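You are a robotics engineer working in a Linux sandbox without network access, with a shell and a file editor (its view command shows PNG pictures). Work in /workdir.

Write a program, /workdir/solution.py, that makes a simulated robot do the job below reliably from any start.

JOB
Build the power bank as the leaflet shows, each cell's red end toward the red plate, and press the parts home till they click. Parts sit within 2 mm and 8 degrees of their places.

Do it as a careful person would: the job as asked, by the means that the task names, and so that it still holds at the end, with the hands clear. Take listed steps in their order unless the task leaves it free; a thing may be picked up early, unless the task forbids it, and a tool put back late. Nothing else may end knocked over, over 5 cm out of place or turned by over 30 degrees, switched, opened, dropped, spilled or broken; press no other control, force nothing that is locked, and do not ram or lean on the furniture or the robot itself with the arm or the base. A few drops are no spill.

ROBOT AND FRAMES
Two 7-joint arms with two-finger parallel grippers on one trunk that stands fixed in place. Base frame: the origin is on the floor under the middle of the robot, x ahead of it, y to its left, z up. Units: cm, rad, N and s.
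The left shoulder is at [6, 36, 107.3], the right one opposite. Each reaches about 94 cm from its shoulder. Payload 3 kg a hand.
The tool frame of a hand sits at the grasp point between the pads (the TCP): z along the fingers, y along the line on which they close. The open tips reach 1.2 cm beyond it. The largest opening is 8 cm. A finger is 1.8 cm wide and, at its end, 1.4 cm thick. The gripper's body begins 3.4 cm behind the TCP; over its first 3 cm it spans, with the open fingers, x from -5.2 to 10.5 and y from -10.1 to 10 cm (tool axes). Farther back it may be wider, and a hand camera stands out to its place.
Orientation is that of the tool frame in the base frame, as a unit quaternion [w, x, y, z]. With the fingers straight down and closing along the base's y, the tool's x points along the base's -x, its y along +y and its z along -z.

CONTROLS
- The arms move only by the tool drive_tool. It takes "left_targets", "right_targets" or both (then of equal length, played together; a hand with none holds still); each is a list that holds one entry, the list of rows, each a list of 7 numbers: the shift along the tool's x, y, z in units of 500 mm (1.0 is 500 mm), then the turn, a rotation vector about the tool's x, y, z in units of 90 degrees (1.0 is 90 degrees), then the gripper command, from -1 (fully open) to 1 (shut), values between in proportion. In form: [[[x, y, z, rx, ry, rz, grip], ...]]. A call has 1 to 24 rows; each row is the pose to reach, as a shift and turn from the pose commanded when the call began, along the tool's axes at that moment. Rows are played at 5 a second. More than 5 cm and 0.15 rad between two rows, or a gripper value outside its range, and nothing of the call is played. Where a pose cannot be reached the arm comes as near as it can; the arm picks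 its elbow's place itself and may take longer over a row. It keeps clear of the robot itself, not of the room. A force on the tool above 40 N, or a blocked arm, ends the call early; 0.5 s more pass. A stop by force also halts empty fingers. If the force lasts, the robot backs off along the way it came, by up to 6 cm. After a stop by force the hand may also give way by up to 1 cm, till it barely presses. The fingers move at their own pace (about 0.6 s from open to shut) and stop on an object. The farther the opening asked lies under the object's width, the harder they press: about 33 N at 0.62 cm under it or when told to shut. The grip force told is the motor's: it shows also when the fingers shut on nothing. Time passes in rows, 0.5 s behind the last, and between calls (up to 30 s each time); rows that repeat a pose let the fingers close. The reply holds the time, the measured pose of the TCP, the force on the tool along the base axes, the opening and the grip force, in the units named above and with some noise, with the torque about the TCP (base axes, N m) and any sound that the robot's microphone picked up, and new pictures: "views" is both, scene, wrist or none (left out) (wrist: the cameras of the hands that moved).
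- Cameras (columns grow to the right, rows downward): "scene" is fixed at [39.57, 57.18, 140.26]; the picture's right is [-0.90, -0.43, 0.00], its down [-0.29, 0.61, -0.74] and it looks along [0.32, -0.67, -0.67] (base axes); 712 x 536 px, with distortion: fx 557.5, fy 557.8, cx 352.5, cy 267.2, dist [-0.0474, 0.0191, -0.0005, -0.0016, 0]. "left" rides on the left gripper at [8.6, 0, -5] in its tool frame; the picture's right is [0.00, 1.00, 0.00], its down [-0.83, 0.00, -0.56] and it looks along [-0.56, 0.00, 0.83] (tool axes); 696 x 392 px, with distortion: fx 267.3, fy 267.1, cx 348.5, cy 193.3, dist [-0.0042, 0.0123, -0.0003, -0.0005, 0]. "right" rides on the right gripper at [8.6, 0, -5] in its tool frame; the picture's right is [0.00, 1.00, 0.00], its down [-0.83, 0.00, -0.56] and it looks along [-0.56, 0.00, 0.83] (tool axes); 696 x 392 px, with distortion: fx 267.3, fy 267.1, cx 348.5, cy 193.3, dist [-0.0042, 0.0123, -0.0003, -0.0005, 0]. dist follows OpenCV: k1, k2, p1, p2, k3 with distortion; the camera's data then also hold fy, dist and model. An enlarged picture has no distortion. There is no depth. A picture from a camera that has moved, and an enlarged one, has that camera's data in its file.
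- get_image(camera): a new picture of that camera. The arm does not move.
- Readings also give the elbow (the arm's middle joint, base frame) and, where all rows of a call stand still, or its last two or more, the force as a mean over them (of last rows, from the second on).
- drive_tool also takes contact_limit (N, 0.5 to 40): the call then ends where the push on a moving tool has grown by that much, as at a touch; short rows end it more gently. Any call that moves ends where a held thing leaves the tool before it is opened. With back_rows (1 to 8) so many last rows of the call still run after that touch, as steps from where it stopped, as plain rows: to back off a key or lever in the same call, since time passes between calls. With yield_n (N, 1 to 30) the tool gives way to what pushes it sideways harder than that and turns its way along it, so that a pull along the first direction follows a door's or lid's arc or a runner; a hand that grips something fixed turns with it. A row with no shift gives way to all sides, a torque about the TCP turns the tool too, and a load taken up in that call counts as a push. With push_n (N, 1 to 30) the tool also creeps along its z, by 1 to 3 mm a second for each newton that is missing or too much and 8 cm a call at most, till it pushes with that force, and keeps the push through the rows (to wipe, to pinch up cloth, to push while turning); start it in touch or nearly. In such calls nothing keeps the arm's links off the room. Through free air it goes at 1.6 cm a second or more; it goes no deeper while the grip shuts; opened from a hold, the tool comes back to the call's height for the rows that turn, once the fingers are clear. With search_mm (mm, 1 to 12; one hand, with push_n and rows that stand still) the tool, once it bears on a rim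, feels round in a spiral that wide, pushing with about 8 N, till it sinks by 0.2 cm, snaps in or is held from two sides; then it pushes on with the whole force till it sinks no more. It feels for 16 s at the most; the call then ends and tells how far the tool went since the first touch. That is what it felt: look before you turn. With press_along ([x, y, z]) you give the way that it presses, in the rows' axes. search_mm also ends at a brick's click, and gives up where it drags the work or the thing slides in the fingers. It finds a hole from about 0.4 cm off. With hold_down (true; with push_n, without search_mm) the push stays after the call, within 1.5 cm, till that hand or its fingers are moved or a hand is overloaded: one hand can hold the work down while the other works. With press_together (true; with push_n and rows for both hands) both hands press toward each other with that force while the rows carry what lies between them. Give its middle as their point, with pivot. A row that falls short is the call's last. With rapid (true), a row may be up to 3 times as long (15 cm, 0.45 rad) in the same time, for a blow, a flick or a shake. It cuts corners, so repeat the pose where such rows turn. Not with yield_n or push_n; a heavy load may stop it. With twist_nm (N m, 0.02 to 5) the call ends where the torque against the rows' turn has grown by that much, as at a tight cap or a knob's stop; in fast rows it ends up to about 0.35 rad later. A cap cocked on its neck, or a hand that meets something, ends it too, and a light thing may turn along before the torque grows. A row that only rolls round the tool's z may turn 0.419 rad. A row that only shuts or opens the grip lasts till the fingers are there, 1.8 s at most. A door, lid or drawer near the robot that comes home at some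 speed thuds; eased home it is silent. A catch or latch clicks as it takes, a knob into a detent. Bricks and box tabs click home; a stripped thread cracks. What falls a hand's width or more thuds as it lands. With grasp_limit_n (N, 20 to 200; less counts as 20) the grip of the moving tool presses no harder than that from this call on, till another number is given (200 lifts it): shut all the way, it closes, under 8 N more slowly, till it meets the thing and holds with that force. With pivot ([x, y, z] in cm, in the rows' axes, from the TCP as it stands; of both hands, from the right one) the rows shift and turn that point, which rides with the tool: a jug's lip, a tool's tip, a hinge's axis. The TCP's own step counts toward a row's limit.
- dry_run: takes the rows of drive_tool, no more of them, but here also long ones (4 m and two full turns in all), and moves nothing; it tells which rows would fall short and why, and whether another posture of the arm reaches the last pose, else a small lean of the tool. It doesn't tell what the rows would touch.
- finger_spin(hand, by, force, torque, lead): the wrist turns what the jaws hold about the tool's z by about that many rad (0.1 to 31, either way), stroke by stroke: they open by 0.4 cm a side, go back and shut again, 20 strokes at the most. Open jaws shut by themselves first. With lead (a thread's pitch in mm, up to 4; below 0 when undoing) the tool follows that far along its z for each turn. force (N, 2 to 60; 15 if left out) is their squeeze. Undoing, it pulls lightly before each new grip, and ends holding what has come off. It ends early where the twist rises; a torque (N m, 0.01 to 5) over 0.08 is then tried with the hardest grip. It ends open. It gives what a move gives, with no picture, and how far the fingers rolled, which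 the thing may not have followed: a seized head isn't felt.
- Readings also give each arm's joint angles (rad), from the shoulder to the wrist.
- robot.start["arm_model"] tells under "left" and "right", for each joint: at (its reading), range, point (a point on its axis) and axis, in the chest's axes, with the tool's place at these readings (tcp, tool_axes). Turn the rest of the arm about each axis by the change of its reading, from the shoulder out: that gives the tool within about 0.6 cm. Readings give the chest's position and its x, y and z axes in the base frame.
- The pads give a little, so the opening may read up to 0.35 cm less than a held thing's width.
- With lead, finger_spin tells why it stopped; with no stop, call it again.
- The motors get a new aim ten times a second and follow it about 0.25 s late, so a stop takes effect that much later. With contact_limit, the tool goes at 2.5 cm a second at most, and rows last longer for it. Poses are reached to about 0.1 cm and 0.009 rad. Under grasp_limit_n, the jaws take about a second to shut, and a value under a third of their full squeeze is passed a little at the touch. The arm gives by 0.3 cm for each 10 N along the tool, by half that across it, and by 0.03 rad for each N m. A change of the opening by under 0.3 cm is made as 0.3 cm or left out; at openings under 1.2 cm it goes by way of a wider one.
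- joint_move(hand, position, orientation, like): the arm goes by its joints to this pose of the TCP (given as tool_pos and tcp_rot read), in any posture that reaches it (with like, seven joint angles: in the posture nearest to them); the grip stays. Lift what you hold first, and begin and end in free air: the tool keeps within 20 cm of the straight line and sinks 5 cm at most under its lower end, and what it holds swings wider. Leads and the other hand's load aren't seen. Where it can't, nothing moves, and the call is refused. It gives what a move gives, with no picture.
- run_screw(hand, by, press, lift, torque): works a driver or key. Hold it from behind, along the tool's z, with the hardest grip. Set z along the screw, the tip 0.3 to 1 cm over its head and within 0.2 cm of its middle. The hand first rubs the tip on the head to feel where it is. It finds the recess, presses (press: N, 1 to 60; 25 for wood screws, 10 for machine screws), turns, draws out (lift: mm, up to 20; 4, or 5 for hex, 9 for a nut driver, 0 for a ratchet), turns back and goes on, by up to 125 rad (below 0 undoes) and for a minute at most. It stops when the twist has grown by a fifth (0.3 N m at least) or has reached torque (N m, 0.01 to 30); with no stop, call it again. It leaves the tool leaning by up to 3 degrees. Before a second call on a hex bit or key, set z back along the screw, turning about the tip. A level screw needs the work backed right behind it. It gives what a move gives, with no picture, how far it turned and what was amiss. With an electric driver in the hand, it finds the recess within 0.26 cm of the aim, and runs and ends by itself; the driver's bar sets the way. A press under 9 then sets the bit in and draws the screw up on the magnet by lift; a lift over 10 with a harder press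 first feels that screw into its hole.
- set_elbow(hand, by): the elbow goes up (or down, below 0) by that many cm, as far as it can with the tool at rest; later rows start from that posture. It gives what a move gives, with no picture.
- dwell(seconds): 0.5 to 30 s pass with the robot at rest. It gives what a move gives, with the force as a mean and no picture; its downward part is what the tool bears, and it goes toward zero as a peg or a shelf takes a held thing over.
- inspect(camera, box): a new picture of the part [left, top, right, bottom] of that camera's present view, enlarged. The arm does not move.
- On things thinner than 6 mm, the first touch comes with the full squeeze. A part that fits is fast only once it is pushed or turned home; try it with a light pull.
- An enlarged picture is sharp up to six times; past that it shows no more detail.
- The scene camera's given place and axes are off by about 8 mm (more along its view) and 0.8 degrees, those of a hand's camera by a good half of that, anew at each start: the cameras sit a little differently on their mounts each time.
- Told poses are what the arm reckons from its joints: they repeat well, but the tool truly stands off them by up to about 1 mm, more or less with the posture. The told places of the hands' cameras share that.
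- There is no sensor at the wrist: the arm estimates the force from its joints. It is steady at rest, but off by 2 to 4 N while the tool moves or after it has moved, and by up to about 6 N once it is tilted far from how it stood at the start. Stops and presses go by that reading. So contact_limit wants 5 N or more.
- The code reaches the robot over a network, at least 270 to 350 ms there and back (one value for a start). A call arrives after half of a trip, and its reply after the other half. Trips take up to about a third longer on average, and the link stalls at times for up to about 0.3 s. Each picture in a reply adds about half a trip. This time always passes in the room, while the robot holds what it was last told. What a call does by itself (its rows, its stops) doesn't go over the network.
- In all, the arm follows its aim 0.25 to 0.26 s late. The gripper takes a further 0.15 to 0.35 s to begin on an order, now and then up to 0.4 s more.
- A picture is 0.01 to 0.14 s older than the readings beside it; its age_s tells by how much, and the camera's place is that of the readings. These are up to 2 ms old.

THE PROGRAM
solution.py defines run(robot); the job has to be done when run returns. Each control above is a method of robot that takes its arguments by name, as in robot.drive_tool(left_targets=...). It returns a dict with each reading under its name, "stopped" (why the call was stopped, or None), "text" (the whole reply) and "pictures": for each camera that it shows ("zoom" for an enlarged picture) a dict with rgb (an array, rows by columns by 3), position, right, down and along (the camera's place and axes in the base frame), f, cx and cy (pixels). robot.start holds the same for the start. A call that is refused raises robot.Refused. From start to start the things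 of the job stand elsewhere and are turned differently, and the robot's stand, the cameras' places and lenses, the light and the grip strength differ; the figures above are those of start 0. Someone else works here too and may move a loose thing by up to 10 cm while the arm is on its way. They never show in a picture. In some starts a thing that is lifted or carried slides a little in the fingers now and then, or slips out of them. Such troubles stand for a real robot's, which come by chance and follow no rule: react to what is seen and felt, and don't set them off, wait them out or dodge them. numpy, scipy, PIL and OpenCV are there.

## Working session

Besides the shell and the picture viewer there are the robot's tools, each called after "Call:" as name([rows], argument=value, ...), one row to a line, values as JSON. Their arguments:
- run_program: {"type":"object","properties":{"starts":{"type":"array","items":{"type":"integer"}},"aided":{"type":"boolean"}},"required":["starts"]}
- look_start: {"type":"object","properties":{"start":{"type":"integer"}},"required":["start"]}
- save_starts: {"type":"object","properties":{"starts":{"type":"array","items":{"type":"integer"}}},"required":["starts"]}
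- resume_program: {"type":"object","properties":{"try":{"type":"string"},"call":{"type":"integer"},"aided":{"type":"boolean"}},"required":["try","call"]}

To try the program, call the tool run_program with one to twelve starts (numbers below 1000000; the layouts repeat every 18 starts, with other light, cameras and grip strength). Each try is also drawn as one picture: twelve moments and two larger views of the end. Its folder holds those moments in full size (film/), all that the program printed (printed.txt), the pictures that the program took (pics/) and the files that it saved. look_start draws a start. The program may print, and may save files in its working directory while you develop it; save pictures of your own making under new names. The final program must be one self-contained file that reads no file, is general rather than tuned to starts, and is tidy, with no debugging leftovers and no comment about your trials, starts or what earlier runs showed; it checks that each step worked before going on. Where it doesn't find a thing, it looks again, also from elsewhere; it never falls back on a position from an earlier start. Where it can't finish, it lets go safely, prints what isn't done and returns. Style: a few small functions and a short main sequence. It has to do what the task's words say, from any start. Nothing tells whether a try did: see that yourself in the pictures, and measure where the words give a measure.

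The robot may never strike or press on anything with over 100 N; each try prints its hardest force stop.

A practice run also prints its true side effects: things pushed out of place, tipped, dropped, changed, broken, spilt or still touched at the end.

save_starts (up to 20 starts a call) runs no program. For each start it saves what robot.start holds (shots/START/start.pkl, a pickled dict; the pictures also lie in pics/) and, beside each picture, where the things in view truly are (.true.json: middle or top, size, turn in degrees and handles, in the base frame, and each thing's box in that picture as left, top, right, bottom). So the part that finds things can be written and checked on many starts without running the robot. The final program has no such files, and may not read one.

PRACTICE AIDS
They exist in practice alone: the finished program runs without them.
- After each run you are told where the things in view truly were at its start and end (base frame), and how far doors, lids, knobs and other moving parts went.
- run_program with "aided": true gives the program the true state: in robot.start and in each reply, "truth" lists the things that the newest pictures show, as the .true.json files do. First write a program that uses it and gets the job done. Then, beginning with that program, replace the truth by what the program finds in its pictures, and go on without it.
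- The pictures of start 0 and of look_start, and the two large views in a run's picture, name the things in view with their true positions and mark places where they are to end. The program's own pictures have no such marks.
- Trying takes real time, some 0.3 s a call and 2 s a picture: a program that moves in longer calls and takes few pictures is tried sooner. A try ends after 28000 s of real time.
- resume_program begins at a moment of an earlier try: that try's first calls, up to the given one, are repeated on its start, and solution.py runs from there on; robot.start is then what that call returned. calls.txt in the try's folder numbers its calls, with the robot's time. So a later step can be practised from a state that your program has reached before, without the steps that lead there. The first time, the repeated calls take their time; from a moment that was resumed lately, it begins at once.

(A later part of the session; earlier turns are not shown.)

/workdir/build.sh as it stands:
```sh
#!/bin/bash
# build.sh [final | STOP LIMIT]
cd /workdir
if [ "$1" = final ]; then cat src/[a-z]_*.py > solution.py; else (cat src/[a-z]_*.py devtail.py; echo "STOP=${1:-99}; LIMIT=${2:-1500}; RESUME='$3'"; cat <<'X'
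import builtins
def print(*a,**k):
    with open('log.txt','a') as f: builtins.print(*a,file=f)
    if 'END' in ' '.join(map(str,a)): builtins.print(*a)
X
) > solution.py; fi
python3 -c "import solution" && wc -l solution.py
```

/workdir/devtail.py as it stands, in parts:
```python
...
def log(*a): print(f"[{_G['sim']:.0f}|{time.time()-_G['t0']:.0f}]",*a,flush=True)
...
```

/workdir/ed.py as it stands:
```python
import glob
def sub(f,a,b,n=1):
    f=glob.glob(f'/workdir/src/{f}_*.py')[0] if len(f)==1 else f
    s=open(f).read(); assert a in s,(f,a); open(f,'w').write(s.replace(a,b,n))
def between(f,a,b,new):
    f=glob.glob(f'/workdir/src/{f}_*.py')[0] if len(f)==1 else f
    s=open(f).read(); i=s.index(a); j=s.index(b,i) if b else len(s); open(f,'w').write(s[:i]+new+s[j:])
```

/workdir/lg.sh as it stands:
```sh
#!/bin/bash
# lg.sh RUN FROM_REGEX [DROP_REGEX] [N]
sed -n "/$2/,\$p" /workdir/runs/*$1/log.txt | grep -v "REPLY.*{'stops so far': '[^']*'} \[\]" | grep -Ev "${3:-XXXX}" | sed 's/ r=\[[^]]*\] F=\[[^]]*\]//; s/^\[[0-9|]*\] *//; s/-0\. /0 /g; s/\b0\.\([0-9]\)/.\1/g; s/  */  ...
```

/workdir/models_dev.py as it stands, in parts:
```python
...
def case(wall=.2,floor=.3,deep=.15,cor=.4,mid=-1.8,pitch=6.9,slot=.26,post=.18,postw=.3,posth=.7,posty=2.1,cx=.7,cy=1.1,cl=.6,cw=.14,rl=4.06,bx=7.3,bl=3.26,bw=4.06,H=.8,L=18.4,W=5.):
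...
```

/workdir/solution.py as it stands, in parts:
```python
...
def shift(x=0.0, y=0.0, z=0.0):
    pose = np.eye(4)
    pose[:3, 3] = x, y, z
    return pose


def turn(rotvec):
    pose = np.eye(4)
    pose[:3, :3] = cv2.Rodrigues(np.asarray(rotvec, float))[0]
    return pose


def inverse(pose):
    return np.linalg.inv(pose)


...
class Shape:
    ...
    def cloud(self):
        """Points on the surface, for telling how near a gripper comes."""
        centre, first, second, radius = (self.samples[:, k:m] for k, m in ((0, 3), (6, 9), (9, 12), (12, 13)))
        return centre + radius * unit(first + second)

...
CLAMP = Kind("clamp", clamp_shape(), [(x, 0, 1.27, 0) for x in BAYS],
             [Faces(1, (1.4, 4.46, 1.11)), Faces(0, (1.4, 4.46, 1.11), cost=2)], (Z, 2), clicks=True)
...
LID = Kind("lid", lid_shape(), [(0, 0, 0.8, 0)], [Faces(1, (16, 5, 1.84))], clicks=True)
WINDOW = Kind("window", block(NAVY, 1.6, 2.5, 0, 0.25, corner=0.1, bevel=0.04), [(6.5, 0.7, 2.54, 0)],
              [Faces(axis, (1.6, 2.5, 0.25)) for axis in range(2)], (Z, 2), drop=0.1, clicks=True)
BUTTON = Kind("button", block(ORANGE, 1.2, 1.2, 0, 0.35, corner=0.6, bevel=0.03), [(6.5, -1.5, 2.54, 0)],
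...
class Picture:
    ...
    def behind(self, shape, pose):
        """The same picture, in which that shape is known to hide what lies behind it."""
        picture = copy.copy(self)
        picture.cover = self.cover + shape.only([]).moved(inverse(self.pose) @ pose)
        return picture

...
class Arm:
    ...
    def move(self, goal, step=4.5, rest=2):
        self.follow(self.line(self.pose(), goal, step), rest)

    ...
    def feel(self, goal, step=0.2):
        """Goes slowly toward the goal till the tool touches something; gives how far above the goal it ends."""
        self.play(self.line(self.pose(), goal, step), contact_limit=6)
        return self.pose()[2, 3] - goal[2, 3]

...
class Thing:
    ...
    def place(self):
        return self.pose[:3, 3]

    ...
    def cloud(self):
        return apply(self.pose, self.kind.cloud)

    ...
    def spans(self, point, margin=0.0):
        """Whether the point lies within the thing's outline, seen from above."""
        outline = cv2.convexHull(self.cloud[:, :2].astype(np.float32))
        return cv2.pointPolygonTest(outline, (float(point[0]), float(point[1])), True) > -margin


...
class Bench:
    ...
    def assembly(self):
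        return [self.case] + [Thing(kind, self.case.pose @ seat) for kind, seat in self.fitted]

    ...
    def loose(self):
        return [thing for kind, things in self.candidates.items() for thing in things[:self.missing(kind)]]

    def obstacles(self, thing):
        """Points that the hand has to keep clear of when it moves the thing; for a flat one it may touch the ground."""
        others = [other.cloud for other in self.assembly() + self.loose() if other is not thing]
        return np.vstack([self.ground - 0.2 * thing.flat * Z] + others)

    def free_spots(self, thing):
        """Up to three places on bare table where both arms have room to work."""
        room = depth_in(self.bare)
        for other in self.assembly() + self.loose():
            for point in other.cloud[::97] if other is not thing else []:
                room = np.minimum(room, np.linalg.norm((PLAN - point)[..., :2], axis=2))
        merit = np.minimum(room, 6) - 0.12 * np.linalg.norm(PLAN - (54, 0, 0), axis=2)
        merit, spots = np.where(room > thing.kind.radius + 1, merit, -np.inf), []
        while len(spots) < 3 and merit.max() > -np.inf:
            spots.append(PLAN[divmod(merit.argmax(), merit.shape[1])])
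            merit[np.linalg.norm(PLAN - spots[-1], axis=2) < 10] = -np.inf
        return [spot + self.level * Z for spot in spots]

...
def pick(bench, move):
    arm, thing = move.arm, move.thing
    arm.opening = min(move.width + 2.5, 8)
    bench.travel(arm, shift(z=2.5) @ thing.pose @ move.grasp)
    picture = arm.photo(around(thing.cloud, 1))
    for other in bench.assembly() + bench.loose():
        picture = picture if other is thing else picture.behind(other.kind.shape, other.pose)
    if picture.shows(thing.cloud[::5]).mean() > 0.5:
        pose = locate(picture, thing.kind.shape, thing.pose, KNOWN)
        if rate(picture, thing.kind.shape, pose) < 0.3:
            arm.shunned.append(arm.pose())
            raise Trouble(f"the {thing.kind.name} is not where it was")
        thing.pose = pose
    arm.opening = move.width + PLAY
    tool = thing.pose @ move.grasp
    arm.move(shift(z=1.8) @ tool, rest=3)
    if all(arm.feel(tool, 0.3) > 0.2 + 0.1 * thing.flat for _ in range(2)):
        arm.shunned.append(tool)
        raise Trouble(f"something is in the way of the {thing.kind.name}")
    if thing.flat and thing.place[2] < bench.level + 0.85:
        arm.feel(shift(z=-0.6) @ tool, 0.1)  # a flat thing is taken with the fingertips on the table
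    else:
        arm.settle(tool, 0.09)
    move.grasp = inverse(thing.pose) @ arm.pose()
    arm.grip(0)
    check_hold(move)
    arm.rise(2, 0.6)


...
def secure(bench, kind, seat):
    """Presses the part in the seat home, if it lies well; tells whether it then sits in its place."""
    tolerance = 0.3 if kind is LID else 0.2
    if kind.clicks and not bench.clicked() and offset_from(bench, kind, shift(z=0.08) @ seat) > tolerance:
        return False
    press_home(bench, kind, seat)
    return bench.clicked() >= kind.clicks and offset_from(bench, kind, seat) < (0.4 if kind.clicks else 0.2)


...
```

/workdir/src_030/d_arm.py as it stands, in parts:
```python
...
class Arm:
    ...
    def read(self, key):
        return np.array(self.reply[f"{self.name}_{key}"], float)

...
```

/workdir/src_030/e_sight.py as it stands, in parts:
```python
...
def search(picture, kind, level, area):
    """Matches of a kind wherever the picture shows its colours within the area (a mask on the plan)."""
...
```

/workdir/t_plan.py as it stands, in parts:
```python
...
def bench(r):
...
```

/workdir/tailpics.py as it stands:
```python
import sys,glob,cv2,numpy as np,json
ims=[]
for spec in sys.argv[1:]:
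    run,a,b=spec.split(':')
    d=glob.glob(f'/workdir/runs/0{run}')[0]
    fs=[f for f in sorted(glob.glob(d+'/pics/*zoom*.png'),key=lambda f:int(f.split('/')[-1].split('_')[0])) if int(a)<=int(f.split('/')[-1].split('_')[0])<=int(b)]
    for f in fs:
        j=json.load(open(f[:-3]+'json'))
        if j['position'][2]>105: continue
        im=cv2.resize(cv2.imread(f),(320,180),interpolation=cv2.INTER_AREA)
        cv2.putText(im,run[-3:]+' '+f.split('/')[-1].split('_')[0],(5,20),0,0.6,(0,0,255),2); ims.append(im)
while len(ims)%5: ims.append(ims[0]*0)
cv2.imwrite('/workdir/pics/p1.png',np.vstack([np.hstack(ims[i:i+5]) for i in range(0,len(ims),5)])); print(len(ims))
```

View /workdir/pics/p1.png

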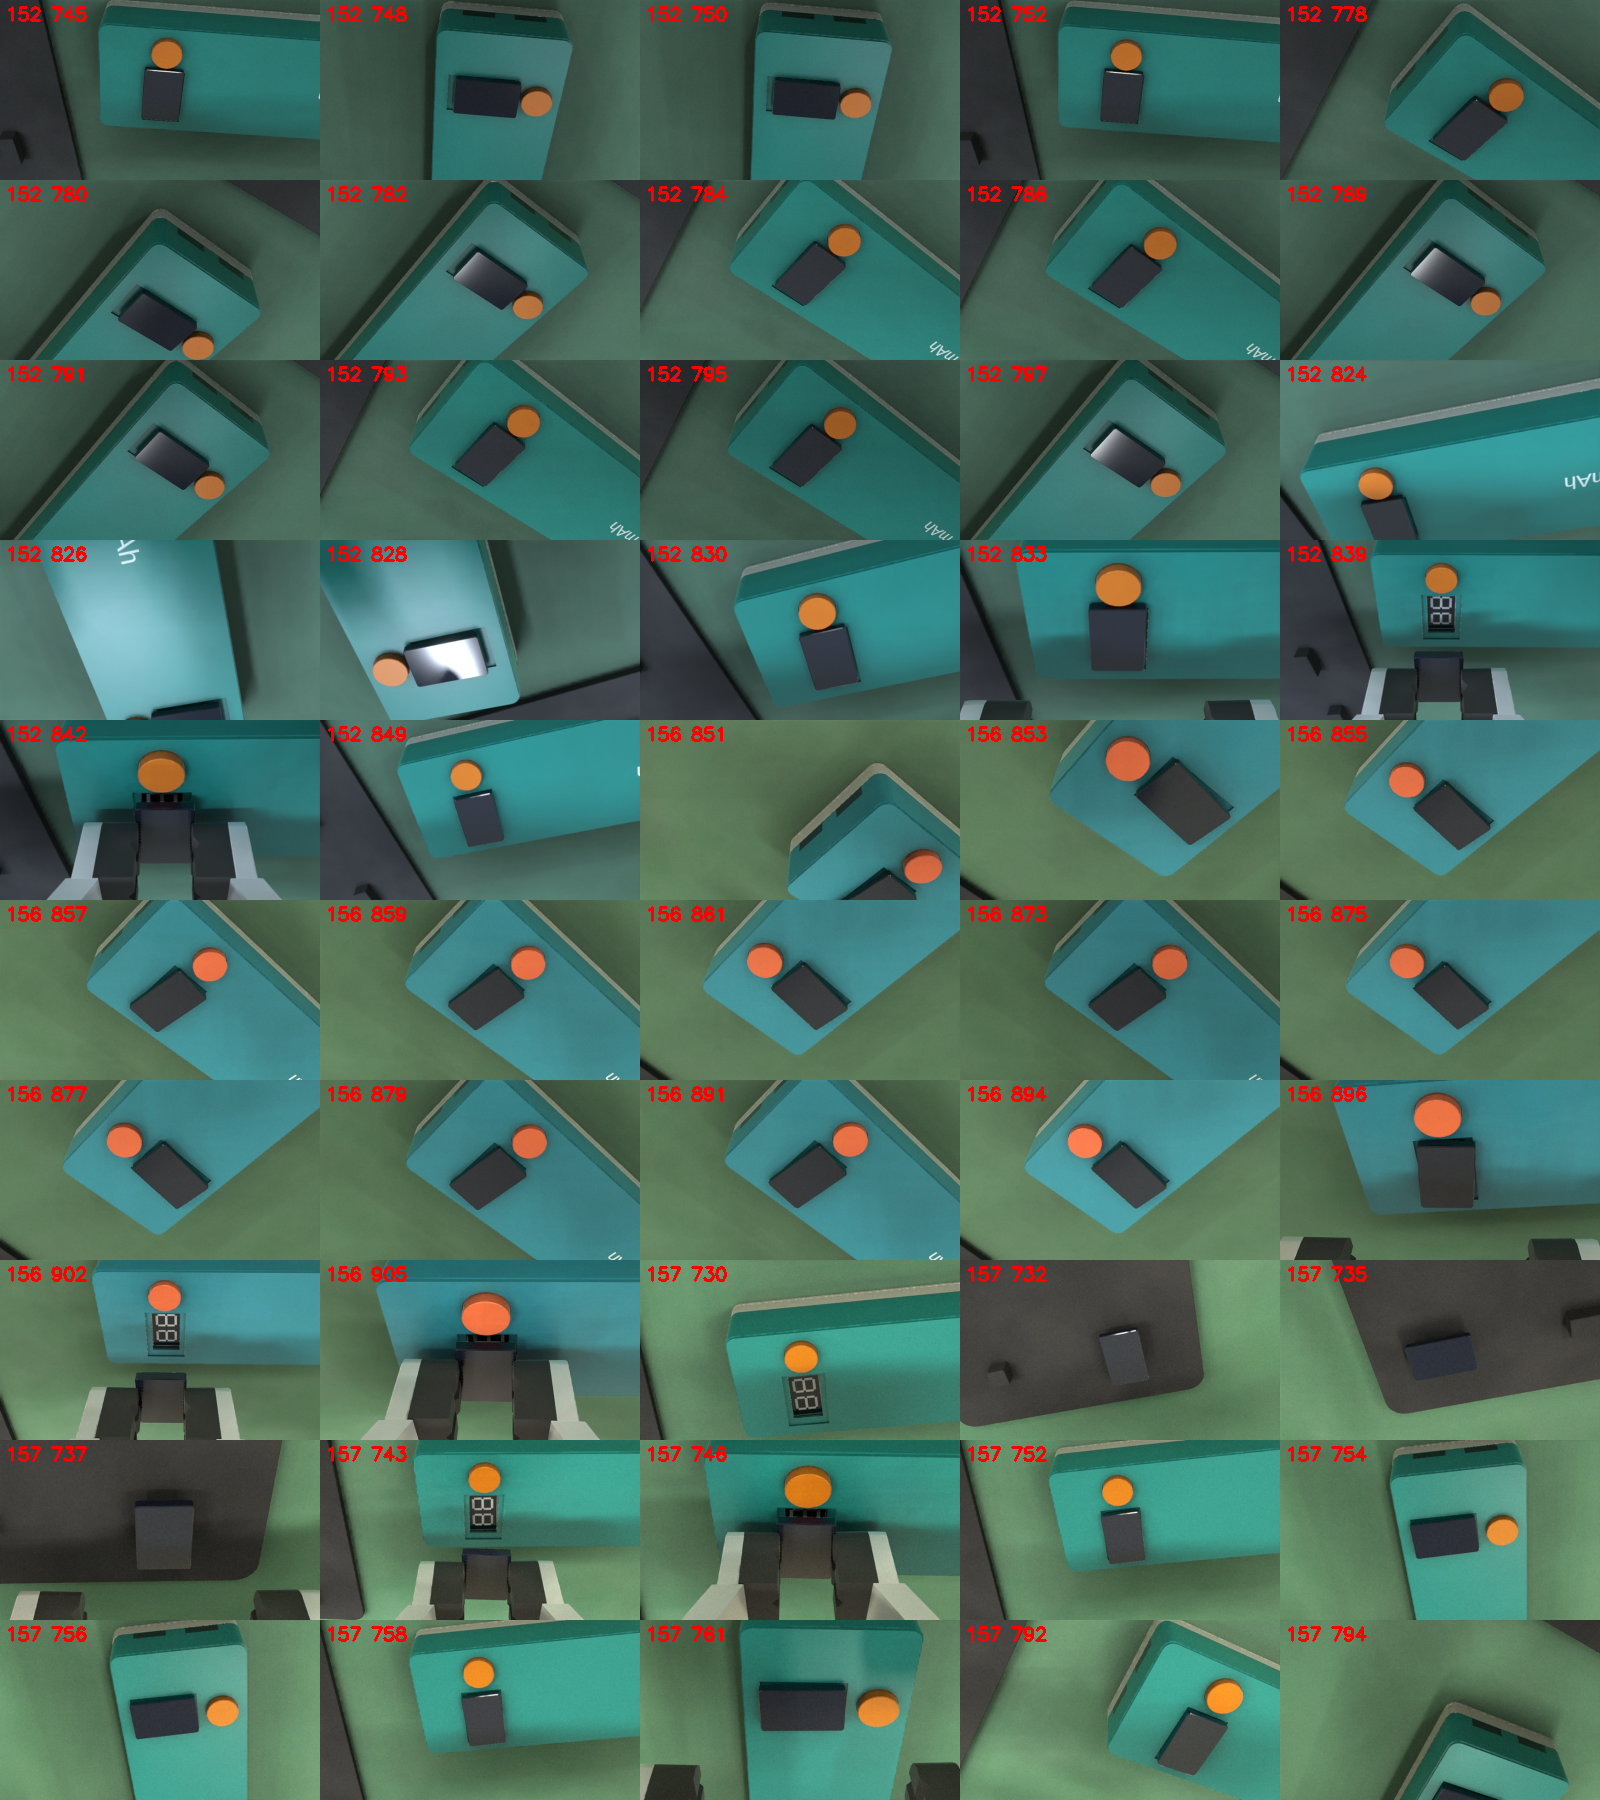

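```bash
cd /workdir && cat > st_w.py <<'EOF'
import glob,re,sys
kind=sys.argv[1]
def sq(s): return re.sub(r'(?<![\d])0\.','.',re.sub(r'\s+',' ',s)).replace('[ ','[').replace(' ]',']')
for f in sorted(sum((glob.glob(f'runs/0{r}_*/log.txt') for r in sys.argv[2:]),[])):
    L=open(f).read().split('\n'); cur=None
    for l in L:
        if f'plan {kind}' in l and 'cost' in l: cur=[f.split('/')[1][-3:],re.search(r'w=\S+',l)[0],'p'+sq(re.search(r'pitch=(\[.*?\])',l)[1]),'d'+re.search(r'drop=0(\S+)',l)[1]]
        elif cur is None: continue
        elif 'feel lower' in l: cur.append('lo'+sq(re.search(r'end (\[.*?\])',l)[1])+'F'+re.search(r'F=\[.* (\S+) ?\]',l.replace(' ]',']'))[1])
        elif f'seated {kind}' in l: print(*cur,'->',sq(re.search(r'dw=.*r=\[.*?\]',l.split('true')[0])[0])); cur=None
        elif 'PART' in l: cur=None
EOF
python3 st_w.py window 28 29 30; echo; python3 st_w.py button 29 30
```

```text
128 w=1.6 p[-1. .] d.1 lo[-.07 -.03 .03]F2.3 -> dw=[.04 -.02 .1] r=[4.5 -4.1 2.2]
129 w=1.6 p[-. .] d.1 lo[-. .05 .03]F1.3 -> dw=[.02 .03 .08] r=[.6 .5 -.5]
131 w=1.6 p[-. .] d.1 lo[.01 -.03 .05]F0.2 -> dw=[.04 -.05 .11] r=[-3.7 5.1 2.7]
132 w=1.6 p[-. .] d.1 lo[-.02 -.03 .04]F1. -> dw=[-.01 -.02 .08] r=[.4 .9 -1.1]
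133 w=1.6 p[-. .] d.1 lo[-.07 .04 .06]F1.5 -> dw=[.02 -. .1] r=[.8 -.4 -.4]
134 w=1.6 p[-1. -.] d.1 lo[.04 -.01 .04]F0.4 -> dw=[-.01 -.03 .06] r=[.6 .8 .6]
135 w=1.6 p[-. -.] d.1 lo[. .06 .04]F0.1 -> dw=[.02 . .11] r=[-. 1.2 1.2]
136 w=1.6 p[-1. .] d.1 lo[.07 .07 .03]F2.4 -> dw=[-.03 -.04 .09] r=[-3.5 6.1 -2.]
137 w=1.6 p[-. -.] d.1 lo[-. -.02 .08]F1.7 -> dw=[.01 -.04 .08] r=[-. .8 .2]
138 w=1.6 p[-1. .] d.1 lo[-.05 -. -.02]F1.6 -> dw=[-.03 -.04 .05] r=[.3 .9 -.8]
139 w=1.6 p[-1. -.] d.1 lo[-. -.02 .05]F3.5 -> dw=[-.24 -.07 .11] r=[.9 1.4 -.3]
139 w=1.6 p[-1. .] d.1 lo[.03 .04 .02]F6.7 -> dw=[-.02 -.05 .1] r=[1.4 5.4 -.9]
140 w=1.6 p[-1. -.] d.1 lo[-.02 -.09 .11]F1.6 -> dw=[.02 -.04 .07] r=[.2 1.4 -1.]
141 w=1.6 p[-. -.] d.1 lo[.02 -.02 .04]F1.7 -> dw=[.05 -.06 .09] r=[-3.8 3.4 1.9]
143 w=1.6 p[. -.] d.1 lo[-.02 .04 .08]F0.1 -> dw=[-.04 -.06 .12] r=[.9 7. -.2]
144 w=1.6 p[-1. -.] d.1 lo[-.04 .02 .07]F0.9 -> dw=[. .02 .08] r=[.3 1.3 1.2]
145 w=1.6 p[-1. .] d.1 lo[-.01 .06 .05]F0.5 -> dw=[-.04 .01 .09] r=[.6 .7 -.4]
146 w=1.6 p[-1. .] d.1 lo[-.04 .03 .03]F0.2 -> dw=[-.03 .05 .06] r=[-.1 6.6 -2.]
147 w=1.6 p[-1. .] d.1 lo[.01 .04 .03]F3. -> dw=[.03 -.01 .03] r=[.1 .5 -1.]
148 w=2.5 p[-1. -.] d.4 lo[-.03 -.07 -.]F0.5 -> dw=[.04 .05 .06] r=[.1 1. .4]
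149 w=1.6 p[-. -.] d.1 lo[-.04 -.02 .05]F1.9 -> dw=[-.03 -.01 .07] r=[1. 1.1 -1.1]
150 w=1.6 p[. .] d.1 lo[.01 -.01 .11]F1.5 -> dw=[.08 -.03 .09] r=[-3.3 2.6 1.4]
151 w=1.6 p[-1. -.] d.1 lo[.03 .03 .03]F1.3 -> dw=[.01 . .07] r=[.1 1. -.2]

130 w=1.2 p[-1. -.] d.1 lo[-.04 -.02 .09]F2.8 -> dw=[-.04 -.03 .1] r=[.8 -1.3 -.]
136 w=1.2 p[-1. -.] d.1 lo[.01 -.01 -.01]F0.4 -> dw=[.01 -.01 .1] r=[-1.5 .2 -.2]
137 w=1.2 p[-1. -.] d.1 lo[-.04 -.03 .08]F2.4 -> dw=[-.03 -. .11] r=[1.7 .7 -.2]
138 w=1.2 p[-3. -.] d.1 lo[-.04 .01 .06]F0.5 -> dw=[-.04 -.02 .13] r=[2. .5 -.2]
139 w=1.2 p[-3. .] d.1 lo[-.03 -. .04]F3. -> dw=[. -.05 .12] r=[.7 1.3 -.4]
140 w=1.2 p[-1. .] d.1 lo[-.02 .04 .05]F0.5 -> dw=[-.03 .01 .13] r=[1.6 1.1 .3]
141 w=1.2 p[-. .] d.1 lo[.02 -.03 -.01]F0.5 -> dw=[. -.04 .13] r=[1.1 1. -.7]
143 w=1.2 p[-2. -.] d.1 lo[.01 .01 .12]F0.8 -> dw=[-.02 -.01 .1] r=[1.4 1.5 -.2]
144 w=1.2 p[-3. -.] d.1 lo[. -.03 .07]F3.5 -> dw=[-.01 -.03 .11] r=[2.1 .8 -.4]
145 w=1.2 p[-1. .] d.1 lo[.03 .03 .07]F1. -> dw=[.01 -.04 .11] r=[.7 1. -.3]
146 w=1.2 p[-3. .] d.1 lo[-.06 -.05 -.02]F-0.5 -> dw=[-.09 -.23 .11] r=[-1.1 -.5 -.2]
146 w=1.2 p[-1. .] d.1 lo[. .02 .]F-0.2 -> dw=[-.01 .01 .1] r=[-1.2 -.9 .]
147 w=1.2 p[-1. .] d.1 lo[.01 -.01 .08]F3.3 -> dw=[. .02 .13] r=[.5 .7 -.]
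148 w=1.2 p[-1. .] d.1 lo[-.05 .01 .08]F3.7 -> dw=[-.01 .03 .1] r=[1.4 -.8 .1]
149 w=1.2 p[-1. .] d.1 lo[.02 -.01 .04]F3.9 -> dw=[.02 -.01 .13] r=[1.3 1. -.]
150 w=1.2 p[-1. -.] d.1 lo[.01 .09 .08]F1.8 -> dw=[-.02 .01 .1] r=[1.7 1.1 .4]
151 w=1.2 p[. -.] d.1 lo[.01 -.01 .]F0.1 -> dw=[-.01 .02 .13] r=[1.9 1.3 .1]
```

```bash
cd /workdir && python3 st_w.py clamp 29 30 | cut -c1-150; ./lg.sh 29_start139 "PART window" "xxx" 14 | cut -c1-160;  ./lg.sh 30_start146 "PART button" "xxx" 14 | cut -c1-160
```

```text
130 w=4.46 p[1. -.] d.0 lo[.02 .01 .16]F3.1 -> dw=[. .02 .05] r=[-.1 -1.2 -1.]
130 w=4.46 p[-1. .] d.0 lo[.02 .05 .19]F2.3 -> dw=[. .03 .07] r=[.1 -1.1 .2]
136 w=4.46 p[-1. -.] d.0 lo[.08 .02 .1]F4.7 -> dw=[.03 . .08] r=[-. 1.1 .1]
136 w=1.4 p[. .] d.0 lo[.04 -. .2]F1.5 -> dw=[. -.03 .09] r=[-.1 1.1 .1]
137 w=4.46 p[-1. .] d.0 lo[.01 -.01 .09]F0.2 -> dw=[. .02 .05] r=[.2 -.5 -.3]
137 w=4.46 p[-16. -15.] d.0 lo[.01 -.03 .07]F2.6 -> dw=[.01 .02 .05] r=[-.1 -.8 -.3]
138 w=4.46 p[-2. -.] d.0 lo[.06 -.02 .11]F3.3 -> dw=[.02 .02 .04] r=[.1 1.1 -.8]
138 w=4.46 p[-10. -7.] d.0 lo[-.04 .02 .09]F1. -> dw=[-.02 .01 .09] r=[.1 .8 .1]
139 w=1.4 p[-30. -30.] d.0 lo[.05 .03 .06]F0.9 -> dw=[-. .02 .1] r=[.1 .6 1.3]
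139 w=4.46 p[-22. -22.] d.0 lo[.02 -.04 .12]F4.5 -> dw=[. -.03 .12] r=[.1 .5 -.1]
140 w=4.46 p[-. -.] d.0 lo[.02 .01 .11]F4.8 -> dw=[-.02 .03 .09] r=[.2 -.2 .1]
140 w=4.46 p[-1. .] d.0 lo[.02 -.08 .07]F3.7 -> dw=[.02 -. .06] r=[-. -.4 .3]
141 w=4.46 p[-16. -15.] d.0 lo[.03 .03 .11]F4.7 -> dw=[-.01 -.03 .09] r=[-. 1.3 -1.8]
141 w=4.46 p[-24. -22.] d.0 lo[.07 -.01 .12]F4.5 -> dw=[-. -.04 .05] r=[.1 1.4 -3.1]
143 w=4.46 p[-17. -15.] d.0 lo[.01 -.02 .13]F0.2 -> dw=[.02 -.04 .08] r=[-.1 1.7 .4]
143 w=4.46 p[-16. -15.] d.0 lo[.06 -.01 .11]F2.5 -> dw=[.01 .03 .08] r=[.2 1.7 -.]
144 w=4.46 p[-16. -15.] d.0 lo[.03 .04 .11]F1.5 -> dw=[-.02 . .08] r=[-.1 .9 -.1]
144 w=1.4 p[38. 37.] d.0 lo[.02 .06 .12]F3.2 -> dw=[-.02 .01 .09] r=[.2 1. .1]
145 w=4.46 p[-16. -15.] d.0 lo[-.06 .07 .11]F2. -> dw=[.01 -.01 .02] r=[-.3 .8 -1.3]
145 w=4.46 p[-31. -30.] d.0 lo[.08 -. .12]F1.7 -> dw=[. . .07] r=[. -.1 .1]
146 w=4.46 p[8. 7.] d.0 lo[.01 -.03 .1]F4.4 -> dw=[.01 .01 .04] r=[.7 1.7 .4]
146 w=4.46 p[-17. -15.] d.0 lo[-.03 -.03 .06]F3.2 -> dw=[.02 -.04 .04] r=[-.3 1.3 3.9]
147 w=1.4 p[1. -.] d.0 lo[.01 -.01 .2]F-1. -> dw=[.03 -.01 .06] r=[.3 -.6 .5]
147 w=4.46 p[-1. .] d.0 lo[.04 -.04 .07]F-0.8 -> dw=[. . .06] r=[.2 -.7 .]
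148 w=4.46 p[1. .] d.0 lo[.01 .02 .1]F5.1 -> dw=[-. . .06] r=[-. -1.1 .8]
148 w=4.46 p[-1. .] d.0 lo[.04 -.05 .25]F5.2 lo[.05 -.04 .23]F10.6 lo[.05 -.04 .22]F13.7 -> dw=[-.03 .02 .06] r=[.1 -1.1 .4]
149 w=4.46 p[2. .] d.0 lo[-.03 -.01 .1]F0.1 -> dw=[-.01 -.07 .04] r=[-.2 -.9 -1.5]
149 w=1.4 p[-7. -7.] d.0 lo[.01 .01 .11]F4.5 -> dw=[-.01 .03 .05] r=[.1 .8 -.1]
150 w=1.4 p[. .] d.0 lo[-. .04 .12]F3.7 -> dw=[-. -.02 .06] r=[. -.2 -.7]
150 w=4.46 p[-. .] d.0 lo[.09 .01 .11]F1. -> dw=[.02 -.01 .06] r=[. -.5 -.5]
151 w=1.4 p[-. -.] d.0 lo[-.02 -.04 .16]F2.1 -> dw=[-.03 -.04 .11] r=[.2 .9 .]
151 w=4.46 p[-1. .] d.0 lo[-.02 . .06]F0.4 -> dw=[-.02 .1 .08] r=[.1 1.1 -.3]
PART window 16 call 720
examine(.70) up=[.01 -.02 1.] window p[152, 153] s=.76 dw=[.11 -.02 -.07] r=[-1. -.8 -2.2] 
plan window at [74.94 -14.54 76.07] right cost=8.3 w=1.6 g=[0 0 1.15] pitch=[-1. -0.] drop=.1 goal=[68.07 -3.02 77.56] up=1.00 (1.3s)
pick window p[154] s=.49 dw=[-.03 0 .01] r=[-.1 .3 .4] 
feel <genexpr> #729 from [.01 .01 1.81] end [0. .02 .04] gap=2.19
held window p[155] s=.30 dw=[.16 0 0.] r=[-.6 .3 .2] 
track case p[155] s=.87 dw=[-.01 .03 -.04] r=[-.1 .1 .3] true_err=[-.07 -.06 -.05]
held window p[156] s=.33 dw=[.01 .02 0.] r=[-.3 .5 .2] 
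track case p[156] s=.69 dw=[-.04 .04 .01] r=[0. -.1 .3] true_err=[-.11 -.02 -.03]
feel lower #738 from [0 -.02 .25] end [0 -.02 .05] gap=1.5
track case p[157] s=.86 dw=[-.01 -.02 .04] r=[.1 -.2 -.2] true_err=[-.08 -.08 0]
track case p[158] s=.82 dw=[.13 .01 -.03] r=[0 .1 0.] true_err=[.05 -.07 -.03]
seated window p[157, 158] s=.65 dw=[-.24 -.07 .11] r=[.9 1.4 -.3] 
OFFSET .27 p[158]
PART button 15 call 645
examine(.80) up=[.05 .01 1.] button p[136, 137] s=.87 dw=[.09 -.02 -.18] r=[.5 -3. -1.4] 
plan button at [73.36 -22.26 75.99] right cost=7.7 w=1.2 g=[0 0. 1.14] pitch=[-3. 0.] drop=.1 goal=[59.7 6.27 77.57] up=1.00 (5.9s)
pick button p[138] s=.88 dw=[-.03 .03 .02] r=[0. 0 -0.] 
feel <genexpr> #653 from [-.01 .03 1.76] end [.06 -.01 .01] gap=1.78
held button p[139] s=.77 dw=[.07 .01 0.] r=[-.1 .2 0.] 
track case p[139] s=.76 dw=[.1 -.12 -.02] r=[-.1 .2 -.6] 
held button p[140] s=.76 dw=[-.01 .01 0.] r=[0 -.1 0] 
track case p[140] s=.72 dw=[-.02 -.02 0.] r=[.1 0 -.1] 
feel lower #665 from [.06 0. .29] end [-.06 -.05 -.02] gap=1.07
track case p[141] s=.76 dw=[.06 .05 .03] r=[.1 -.1 .2] 
track case p[142] s=.83 dw=[-.14 .09 0] r=[.1 0 .3] 
seated button p[141, 142] s=.97 dw=[-.09 -.23 .11] r=[-1.1 -.5 -.2] 
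OFFSET .27 p[142]
```

```bash
cd /workdir && python3 tailpics.py 31_start152:425:492 31_start156:800:830
```

```text
25
```

View /workdir/pics/p1.png

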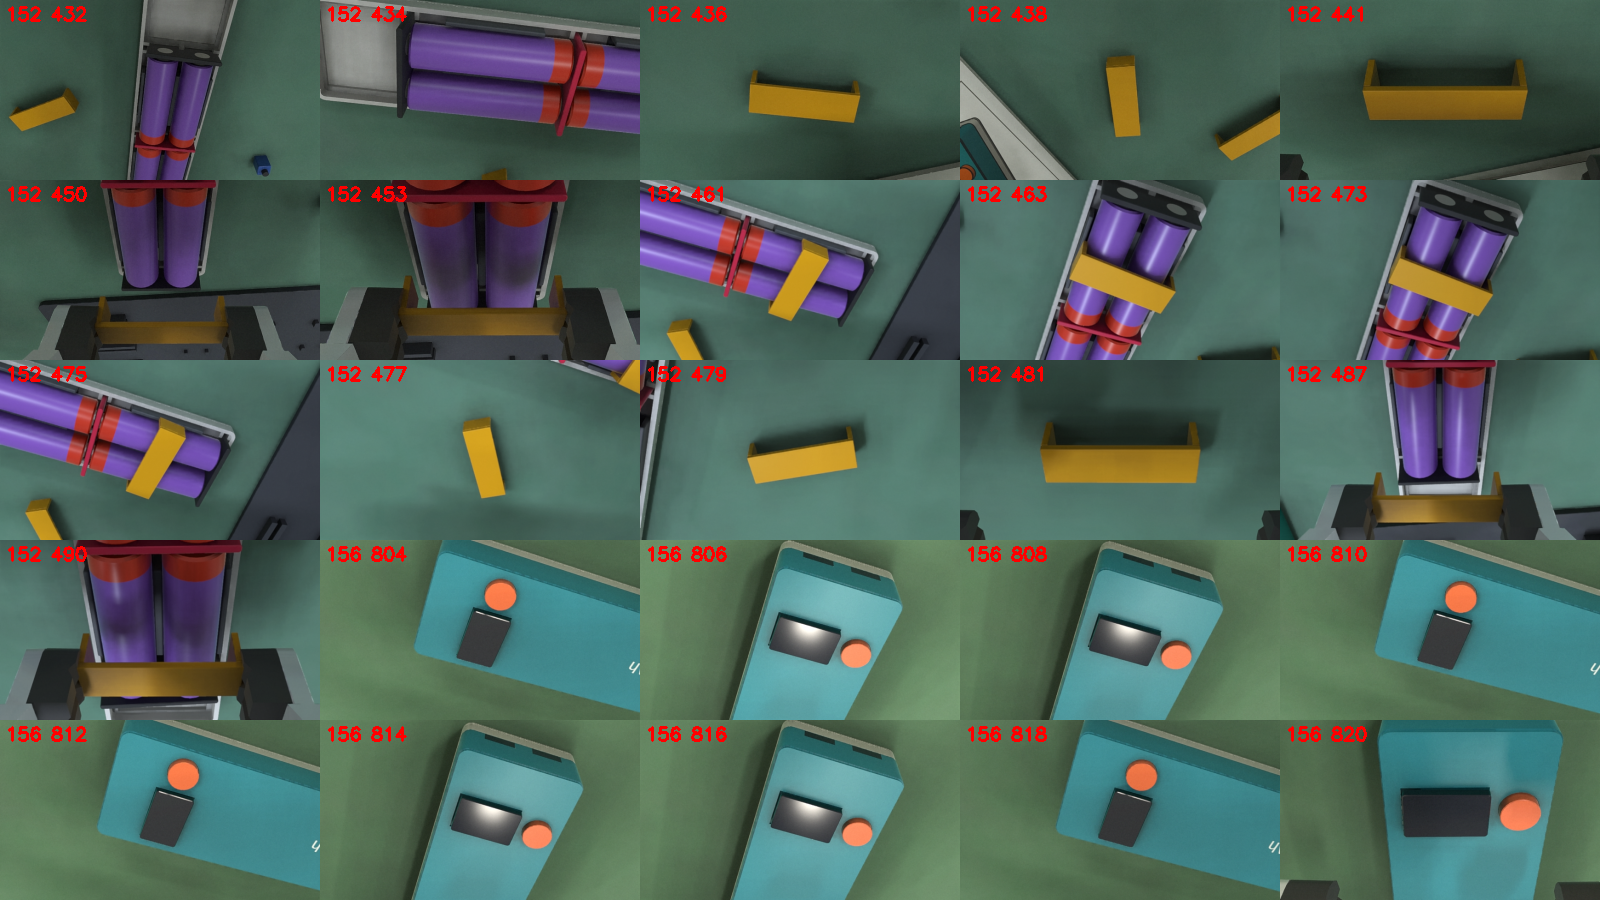

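```bash
cd /workdir && grep -h "held window" runs/0{28,29,30}_*/log.txt | grep -v "^\[[23]" | sed 's/.*s=0//; s/ r=.*//; s/0\././g; s/  */ /g' | paste -s | cut -c1-1800; python3 show.py x1.0 c2 29_start139 155 156; cat show.py | head -30; cat dev.py
```

```text
.36 dw=[.03 .01 . ]	.30 dw=[ . -.01 . ]	.39 dw=[ .06 .01 -.01]	.38 dw=[-.03 -.03 . ]	.41 dw=[.02 . . ]	.39 dw=[.03 .03 . ]	.36 dw=[-.01 .04 -. ]	.34 dw=[.11 .01 .01]	.39 dw=[.03 .01 .01]	.36 dw=[. .01 . ]	.37 dw=[ .06 -.01 .01]	.32 dw=[-.01 .01 -. ]	.33 dw=[ .14 -.02 .02]	.37 dw=[ .02 -.03 . ]	.34 dw=[ .04 -. -. ]	.29 dw=[-.02 -.02 -. ]	.44 dw=[-. .07 . ]	.38 dw=[ .01 . -. ]	.38 dw=[ .05 -. .01]	.32 dw=[.01 .02 . ]	.30 dw=[ .16 -. . ]	.33 dw=[.01 .02 . ]	.39 dw=[-. -.02 . ]	.38 dw=[-.04 . -.01]	.34 dw=[-.03 .01 -.01]	.31 dw=[ .01 . -. ]	.39 dw=[.02 . . ]	.33 dw=[-. .02 -. ]	.35 dw=[-.04 .02 -.01]	.32 dw=[ .03 -.01 . ]	.36 dw=[ .06 -.02 .01]	.33 dw=[ .01 .04 -. ]	.33 dw=[.04 . .01]	.34 dw=[.02 .02 . ]	.32 dw=[.08 .02 .01]	.26 dw=[ .01 -.02 -. ]	.36 dw=[-.05 .03 .01]	.36 dw=[ . -.01 -. ]	.43 dw=[-.01 -.04 . ]	.37 dw=[ .01 -. -. ]	.40 dw=[.06 .06 . ]	.27 dw=[. . .]	.40 dw=[-.02 -.01 -. ]	.32 dw=[ . .01 -. ]	.35 dw=[-.03 -.03 -. ]	.31 dw=[.04 .02 .01]
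# show.py [r] [xSCALE] [cCOLS] RUN n n RUN n ...   (RUN like 13_start40; r = raw)
from dev import *
import sys
ims=[];raw=False;sc=1;cols=2
for a in sys.argv[1:]:
    if a=='r': raw=not raw
    elif a[0]=='x': sc=float(a[1:])
    elif a[0]=='c': cols=int(a[1:])
    elif 'start' in a: run=a; F=fits(run)
    else:
        p=pic(run,int(a)); last={f['kind']:f for f in F if int(a) in f['pics']}
        im=draw(p,[] if raw else [(asm(f) if k=='case' else KINDS[k].shape,inverse(p.pose)@np.array(f['pose'])) for k,f in last.items()],sc,1.3)
        cv2.putText(im,run[-12:]+' '+a,(4,14),0,.45,(0,255,255),1); ims.append(im)
montage(ims,min(cols,len(ims)),'pics/p1.png')
import os
os.environ['OMP_NUM_THREADS']='1';os.environ['OPENBLAS_NUM_THREADS']='1'
import json,glob,os
for f in sorted(glob.glob('/workdir/src/[a-z]_*.py')): exec(open(f).read())
np.set_printoptions(precision=3,suppress=True,linewidth=170)
def load(path,corr=np.eye(4),white=1.):
    d=json.load(open(path[:-4]+'.json')); d['rgb']=cv2.imread(path)[:,:,::-1]
    p=Picture(d,corr,white); p.path=path; p.tool=np.array(d.get('tool',0)); p.gap=d.get('gap'); return p
def draw(pic,items,scale=1,gain=1.0):
    im=np.clip(255*(pic.rgb/255)**(1/gain),0,255).astype(np.uint8)[:,:,::-1].copy()
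    im=cv2.resize(im,None,fx=scale,fy=scale,interpolation=cv2.INTER_CUBIC)
    for shape,T,*cover in items:
        e=Edges(pic,shape,T,2,most=3000)
        if not len(e.points): continue
        o,w=e.nearest()
        for u,oo,ww in zip(e.pixels,o,w):
            c=(0,255,0) if ww>0 and abs(oo)<1 else ((0,255,255) if ww>0 else (255,0,255))
            q=np.round((u+.5)*scale-.5).astype(int); cv2.rectangle(im,tuple(q.tolist()),tuple((q+(scale>1)).tolist()),c,-1)
    return im
def montage(ims,cols,path):
    h=max(i.shape[0] for i in ims);w=max(i.shape[1] for i in ims)
    M=np.zeros((h*((len(ims)+cols-1)//cols),w*cols,3),np.uint8)
    for k,i in enumerate(ims): M[k//cols*h:k//cols*h+i.shape[0],k%cols*w:k%cols*w+i.shape[1]]=i
    cv2.imwrite(path,M)
KINDS={k.name:k for k in STEPS+(CASE,)}
def pic(run,n):
    f=glob.glob(f'/workdir/runs/*{run}/p{n:03}.png')[0]; d=json.load(open(f[:-4]+'.json'))
    p=load(f,np.array(d['corr']),np.array(d['white'])); p.truth=d['truth']; p.id=n
    return p.behind(finger_shape(p.gap),p.tool)
def fits(run): return [json.loads(l) for l in open(glob.glob(f'/workdir/runs/*{run}/fits.jsonl')[0])]
def asm(f): return CASE.shape+join(KINDS[k].shape.moved(np.array(s)) for k,s in f['fitted'])
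def bench_at(run,call):
    import pickle,sys,types
    class U(pickle.Unpickler):
        def persistent_load(s,i): return Thing if i=='Thing' else KINDS.get(i)
    d,n=U(open(glob.glob(f'/workdir/runs/*{run}/b{call}.pkl')[0],'rb')).load()
    b=Bench.__new__(Bench); vars(b).update(d); arms=[]
    for v,name,side in zip(d['arms'],('left','right'),(1,-1)):
        a=Arm.__new__(Arm); vars(a).update(v); a.name,a.side=name,side; a.shoulder=np.array([6,36*side,107.3]); a.home=shift(*a.shoulder+(30,12*side,-1))@DOWN; a.pose=lambda a=a:a.home; a.clicks=0; arms.append(a)
    b.arms=arms; return b
```

View /workdir/pics/p1.png

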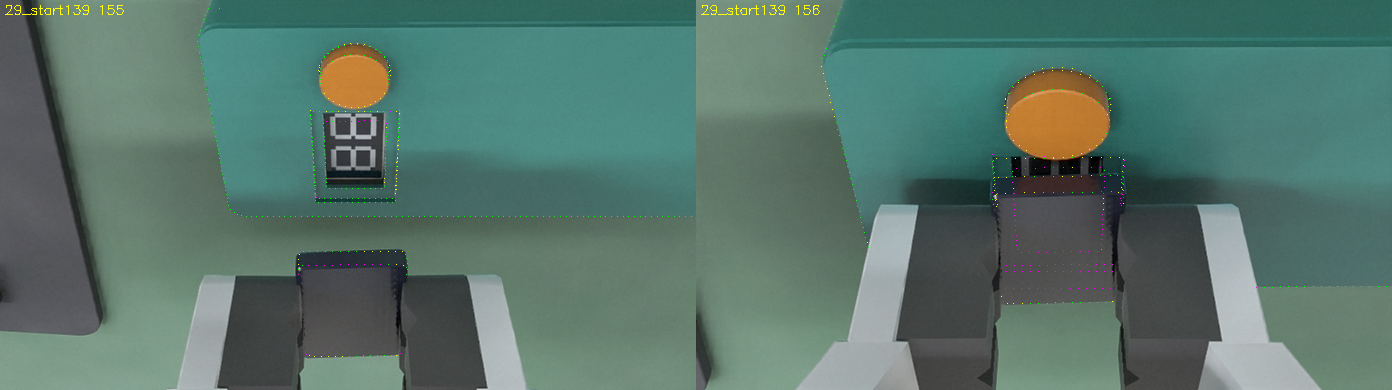

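```bash
cd /workdir && cp solution.py final_031.py && cat > e5.py <<'EOF'
from ed import *
sub('b','(1.6, 2.5, 0.25)) for axis in range(2)], (Z, 2), drop=0.1','(1.6, 2.5, 0.25)) for axis in range(2)], (Z, 2), drop=0.2')
between('g','    def obstacles(','    def free_spots(','''    def others(self, thing):
        return [other for other in self.assembly() + self.loose() if other is not thing]

    def lid_under(self, thing):
        return next((other for other in self.others(thing) if other.kind is LID and other.spans(thing.place)), None)

    def obstacles(self, thing):
        """Points that the hand has to keep clear of when it moves the thing; it may touch what a flat one lies on."""
        sunk, lid = 0.2 * thing.flat * Z, self.lid_under(thing)
        return np.vstack([self.ground - sunk] + [other.cloud - sunk * (other is lid) for other in self.others(thing)])

''')
sub('g','''        for other in self.assembly() + self.loose():
            for point in other.cloud[::97] if other is not thing else []:
''','''        for other in self.others(thing):
            for point in other.cloud[::97]:
''')
sub('h','''    for other in bench.assembly() + bench.loose():
        picture = picture if other is thing else picture.behind(other.kind.shape, other.pose)
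''','''    for other in bench.others(thing):
        picture = picture.behind(other.kind.shape, other.pose)
''')
sub('h','''    if thing.flat and thing.place[2] < bench.level + 0.85:
        arm.feel(shift(z=-0.6) @ tool, 0.1)  # a flat thing is taken with the fingertips on the table
''','''    if thing.flat and (thing.place[2] < bench.level + 0.85 or bench.lid_under(thing)):
        arm.feel(shift(z=-0.6) @ tool, 0.1)  # a flat thing is taken with the fingertips on the surface
''')
sub('h',"    tolerance = 0.3 if kind is LID else 0.2\n","    tolerance = {LID: 0.3, CLAMP: 0.13}.get(kind, 0.2)  # nothing guides a clamp, so it clicks in as it lies\n")
EOF
python3 e5.py; awk 'length>120{print FILENAME":"FNR": "$0}' src/*.py; ls runs/030_start146/b*.pkl | tail -3; cat > pert.py <<'EOF'
_ins=insert
_PERT={'button':[shift(0.3,0.1),shift(-0.1,-0.35)],'window':[shift(0,-0.3),turn(0.2*Z)@shift(0.12,0),shift(0.3,0.1),shift(-0.15,0.25)@turn(-0.1*Z)]}
def insert(bench,move):
    q=_PERT.get(move.thing.kind.name)
    if q:
        C=bench.case.pose; P=q.pop(0); R=shift(*move.goal[:3,3])@shift(*-C[:3,3])@C
        move.goal=R@P@inverse(R)@move.goal; log('PERTURB',P[:2,3])
    return _ins(bench,move)
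EOF
./build.sh 99 1500 /workdir/runs/030_start146/b645.pkl; cat pert.py >> solution.py
```

```text
runs/030_start146/b645.pkl
runs/030_start146/b713.pkl
runs/030_start146/b94.pkl
1736 solution.py
```

Call:
resume_program(try="030_start146", call=645)

```text
start 146: the program ran to its end; ended at 1781 s after 80 calls; force stops 0; side effects: none; picture: runs/032_start146/film.png
truly, at the start (base frame, cm): power bank case middle [59.7, -0.3, 75.1], turned 103.0 degrees; minus plate middle [68.5, 24.0, 76.1], turned -84.0 degrees; plus plate middle [68.9, 19.8, 76.1], turned -84.0 degrees; minus plate middle [69.3, 15.7, 76.1], turned -84.0 degrees; cell cradle middle [77.4, -3.0, 75.3], turned -75.0 degrees; lithium cell middle [49.3, 33.1, 75.7], turned 72.0 degrees; lithium cell middle [61.2, 31.9, 75.7], turned -41.0 degrees; cell cradle middle [51.5, 1.8, 75.3], turned 6.0 degrees; lithium cell middle [60.7, 24.6, 76.1], turned -25.0 degrees; lithium cell middle [47.9, 9.0, 75.9], turned 63.0 degrees; control board middle [60.1, -18.9, 76.4], turned -83.0 degrees; cell clamp middle [77.2, 7.6, 75.3], turned 21.0 degrees; cell clamp middle [70.4, -0.5, 75.3], turned -147.0 degrees; charge meter middle [67.5, -6.1, 75.4], turned 13.0 degrees; switch block middle [79.0, -23.6, 75.2], turned -165.0 degrees; power bank lid middle [49.4, -13.9, 75.7], turned -75.0 degrees
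truly, at the end (base frame, cm): power bank case middle [59.8, -0.4, 75.1], turned 103.0 degrees; charge meter middle [57.5, 5.7, 76.3], turned 104.0 degrees; power bank lid middle [59.8, -0.4, 76.5], turned 103.0 degrees; meter window middle [57.6, 5.8, 77.4], turned -78.0 degrees; button cap middle [59.7, 6.3, 77.5], turned -71.0 degrees; small phone battery middle [68.3, 52.4, 76.1], turned -84.0 degrees
[1781|222] END fitted 17 MB 249
```

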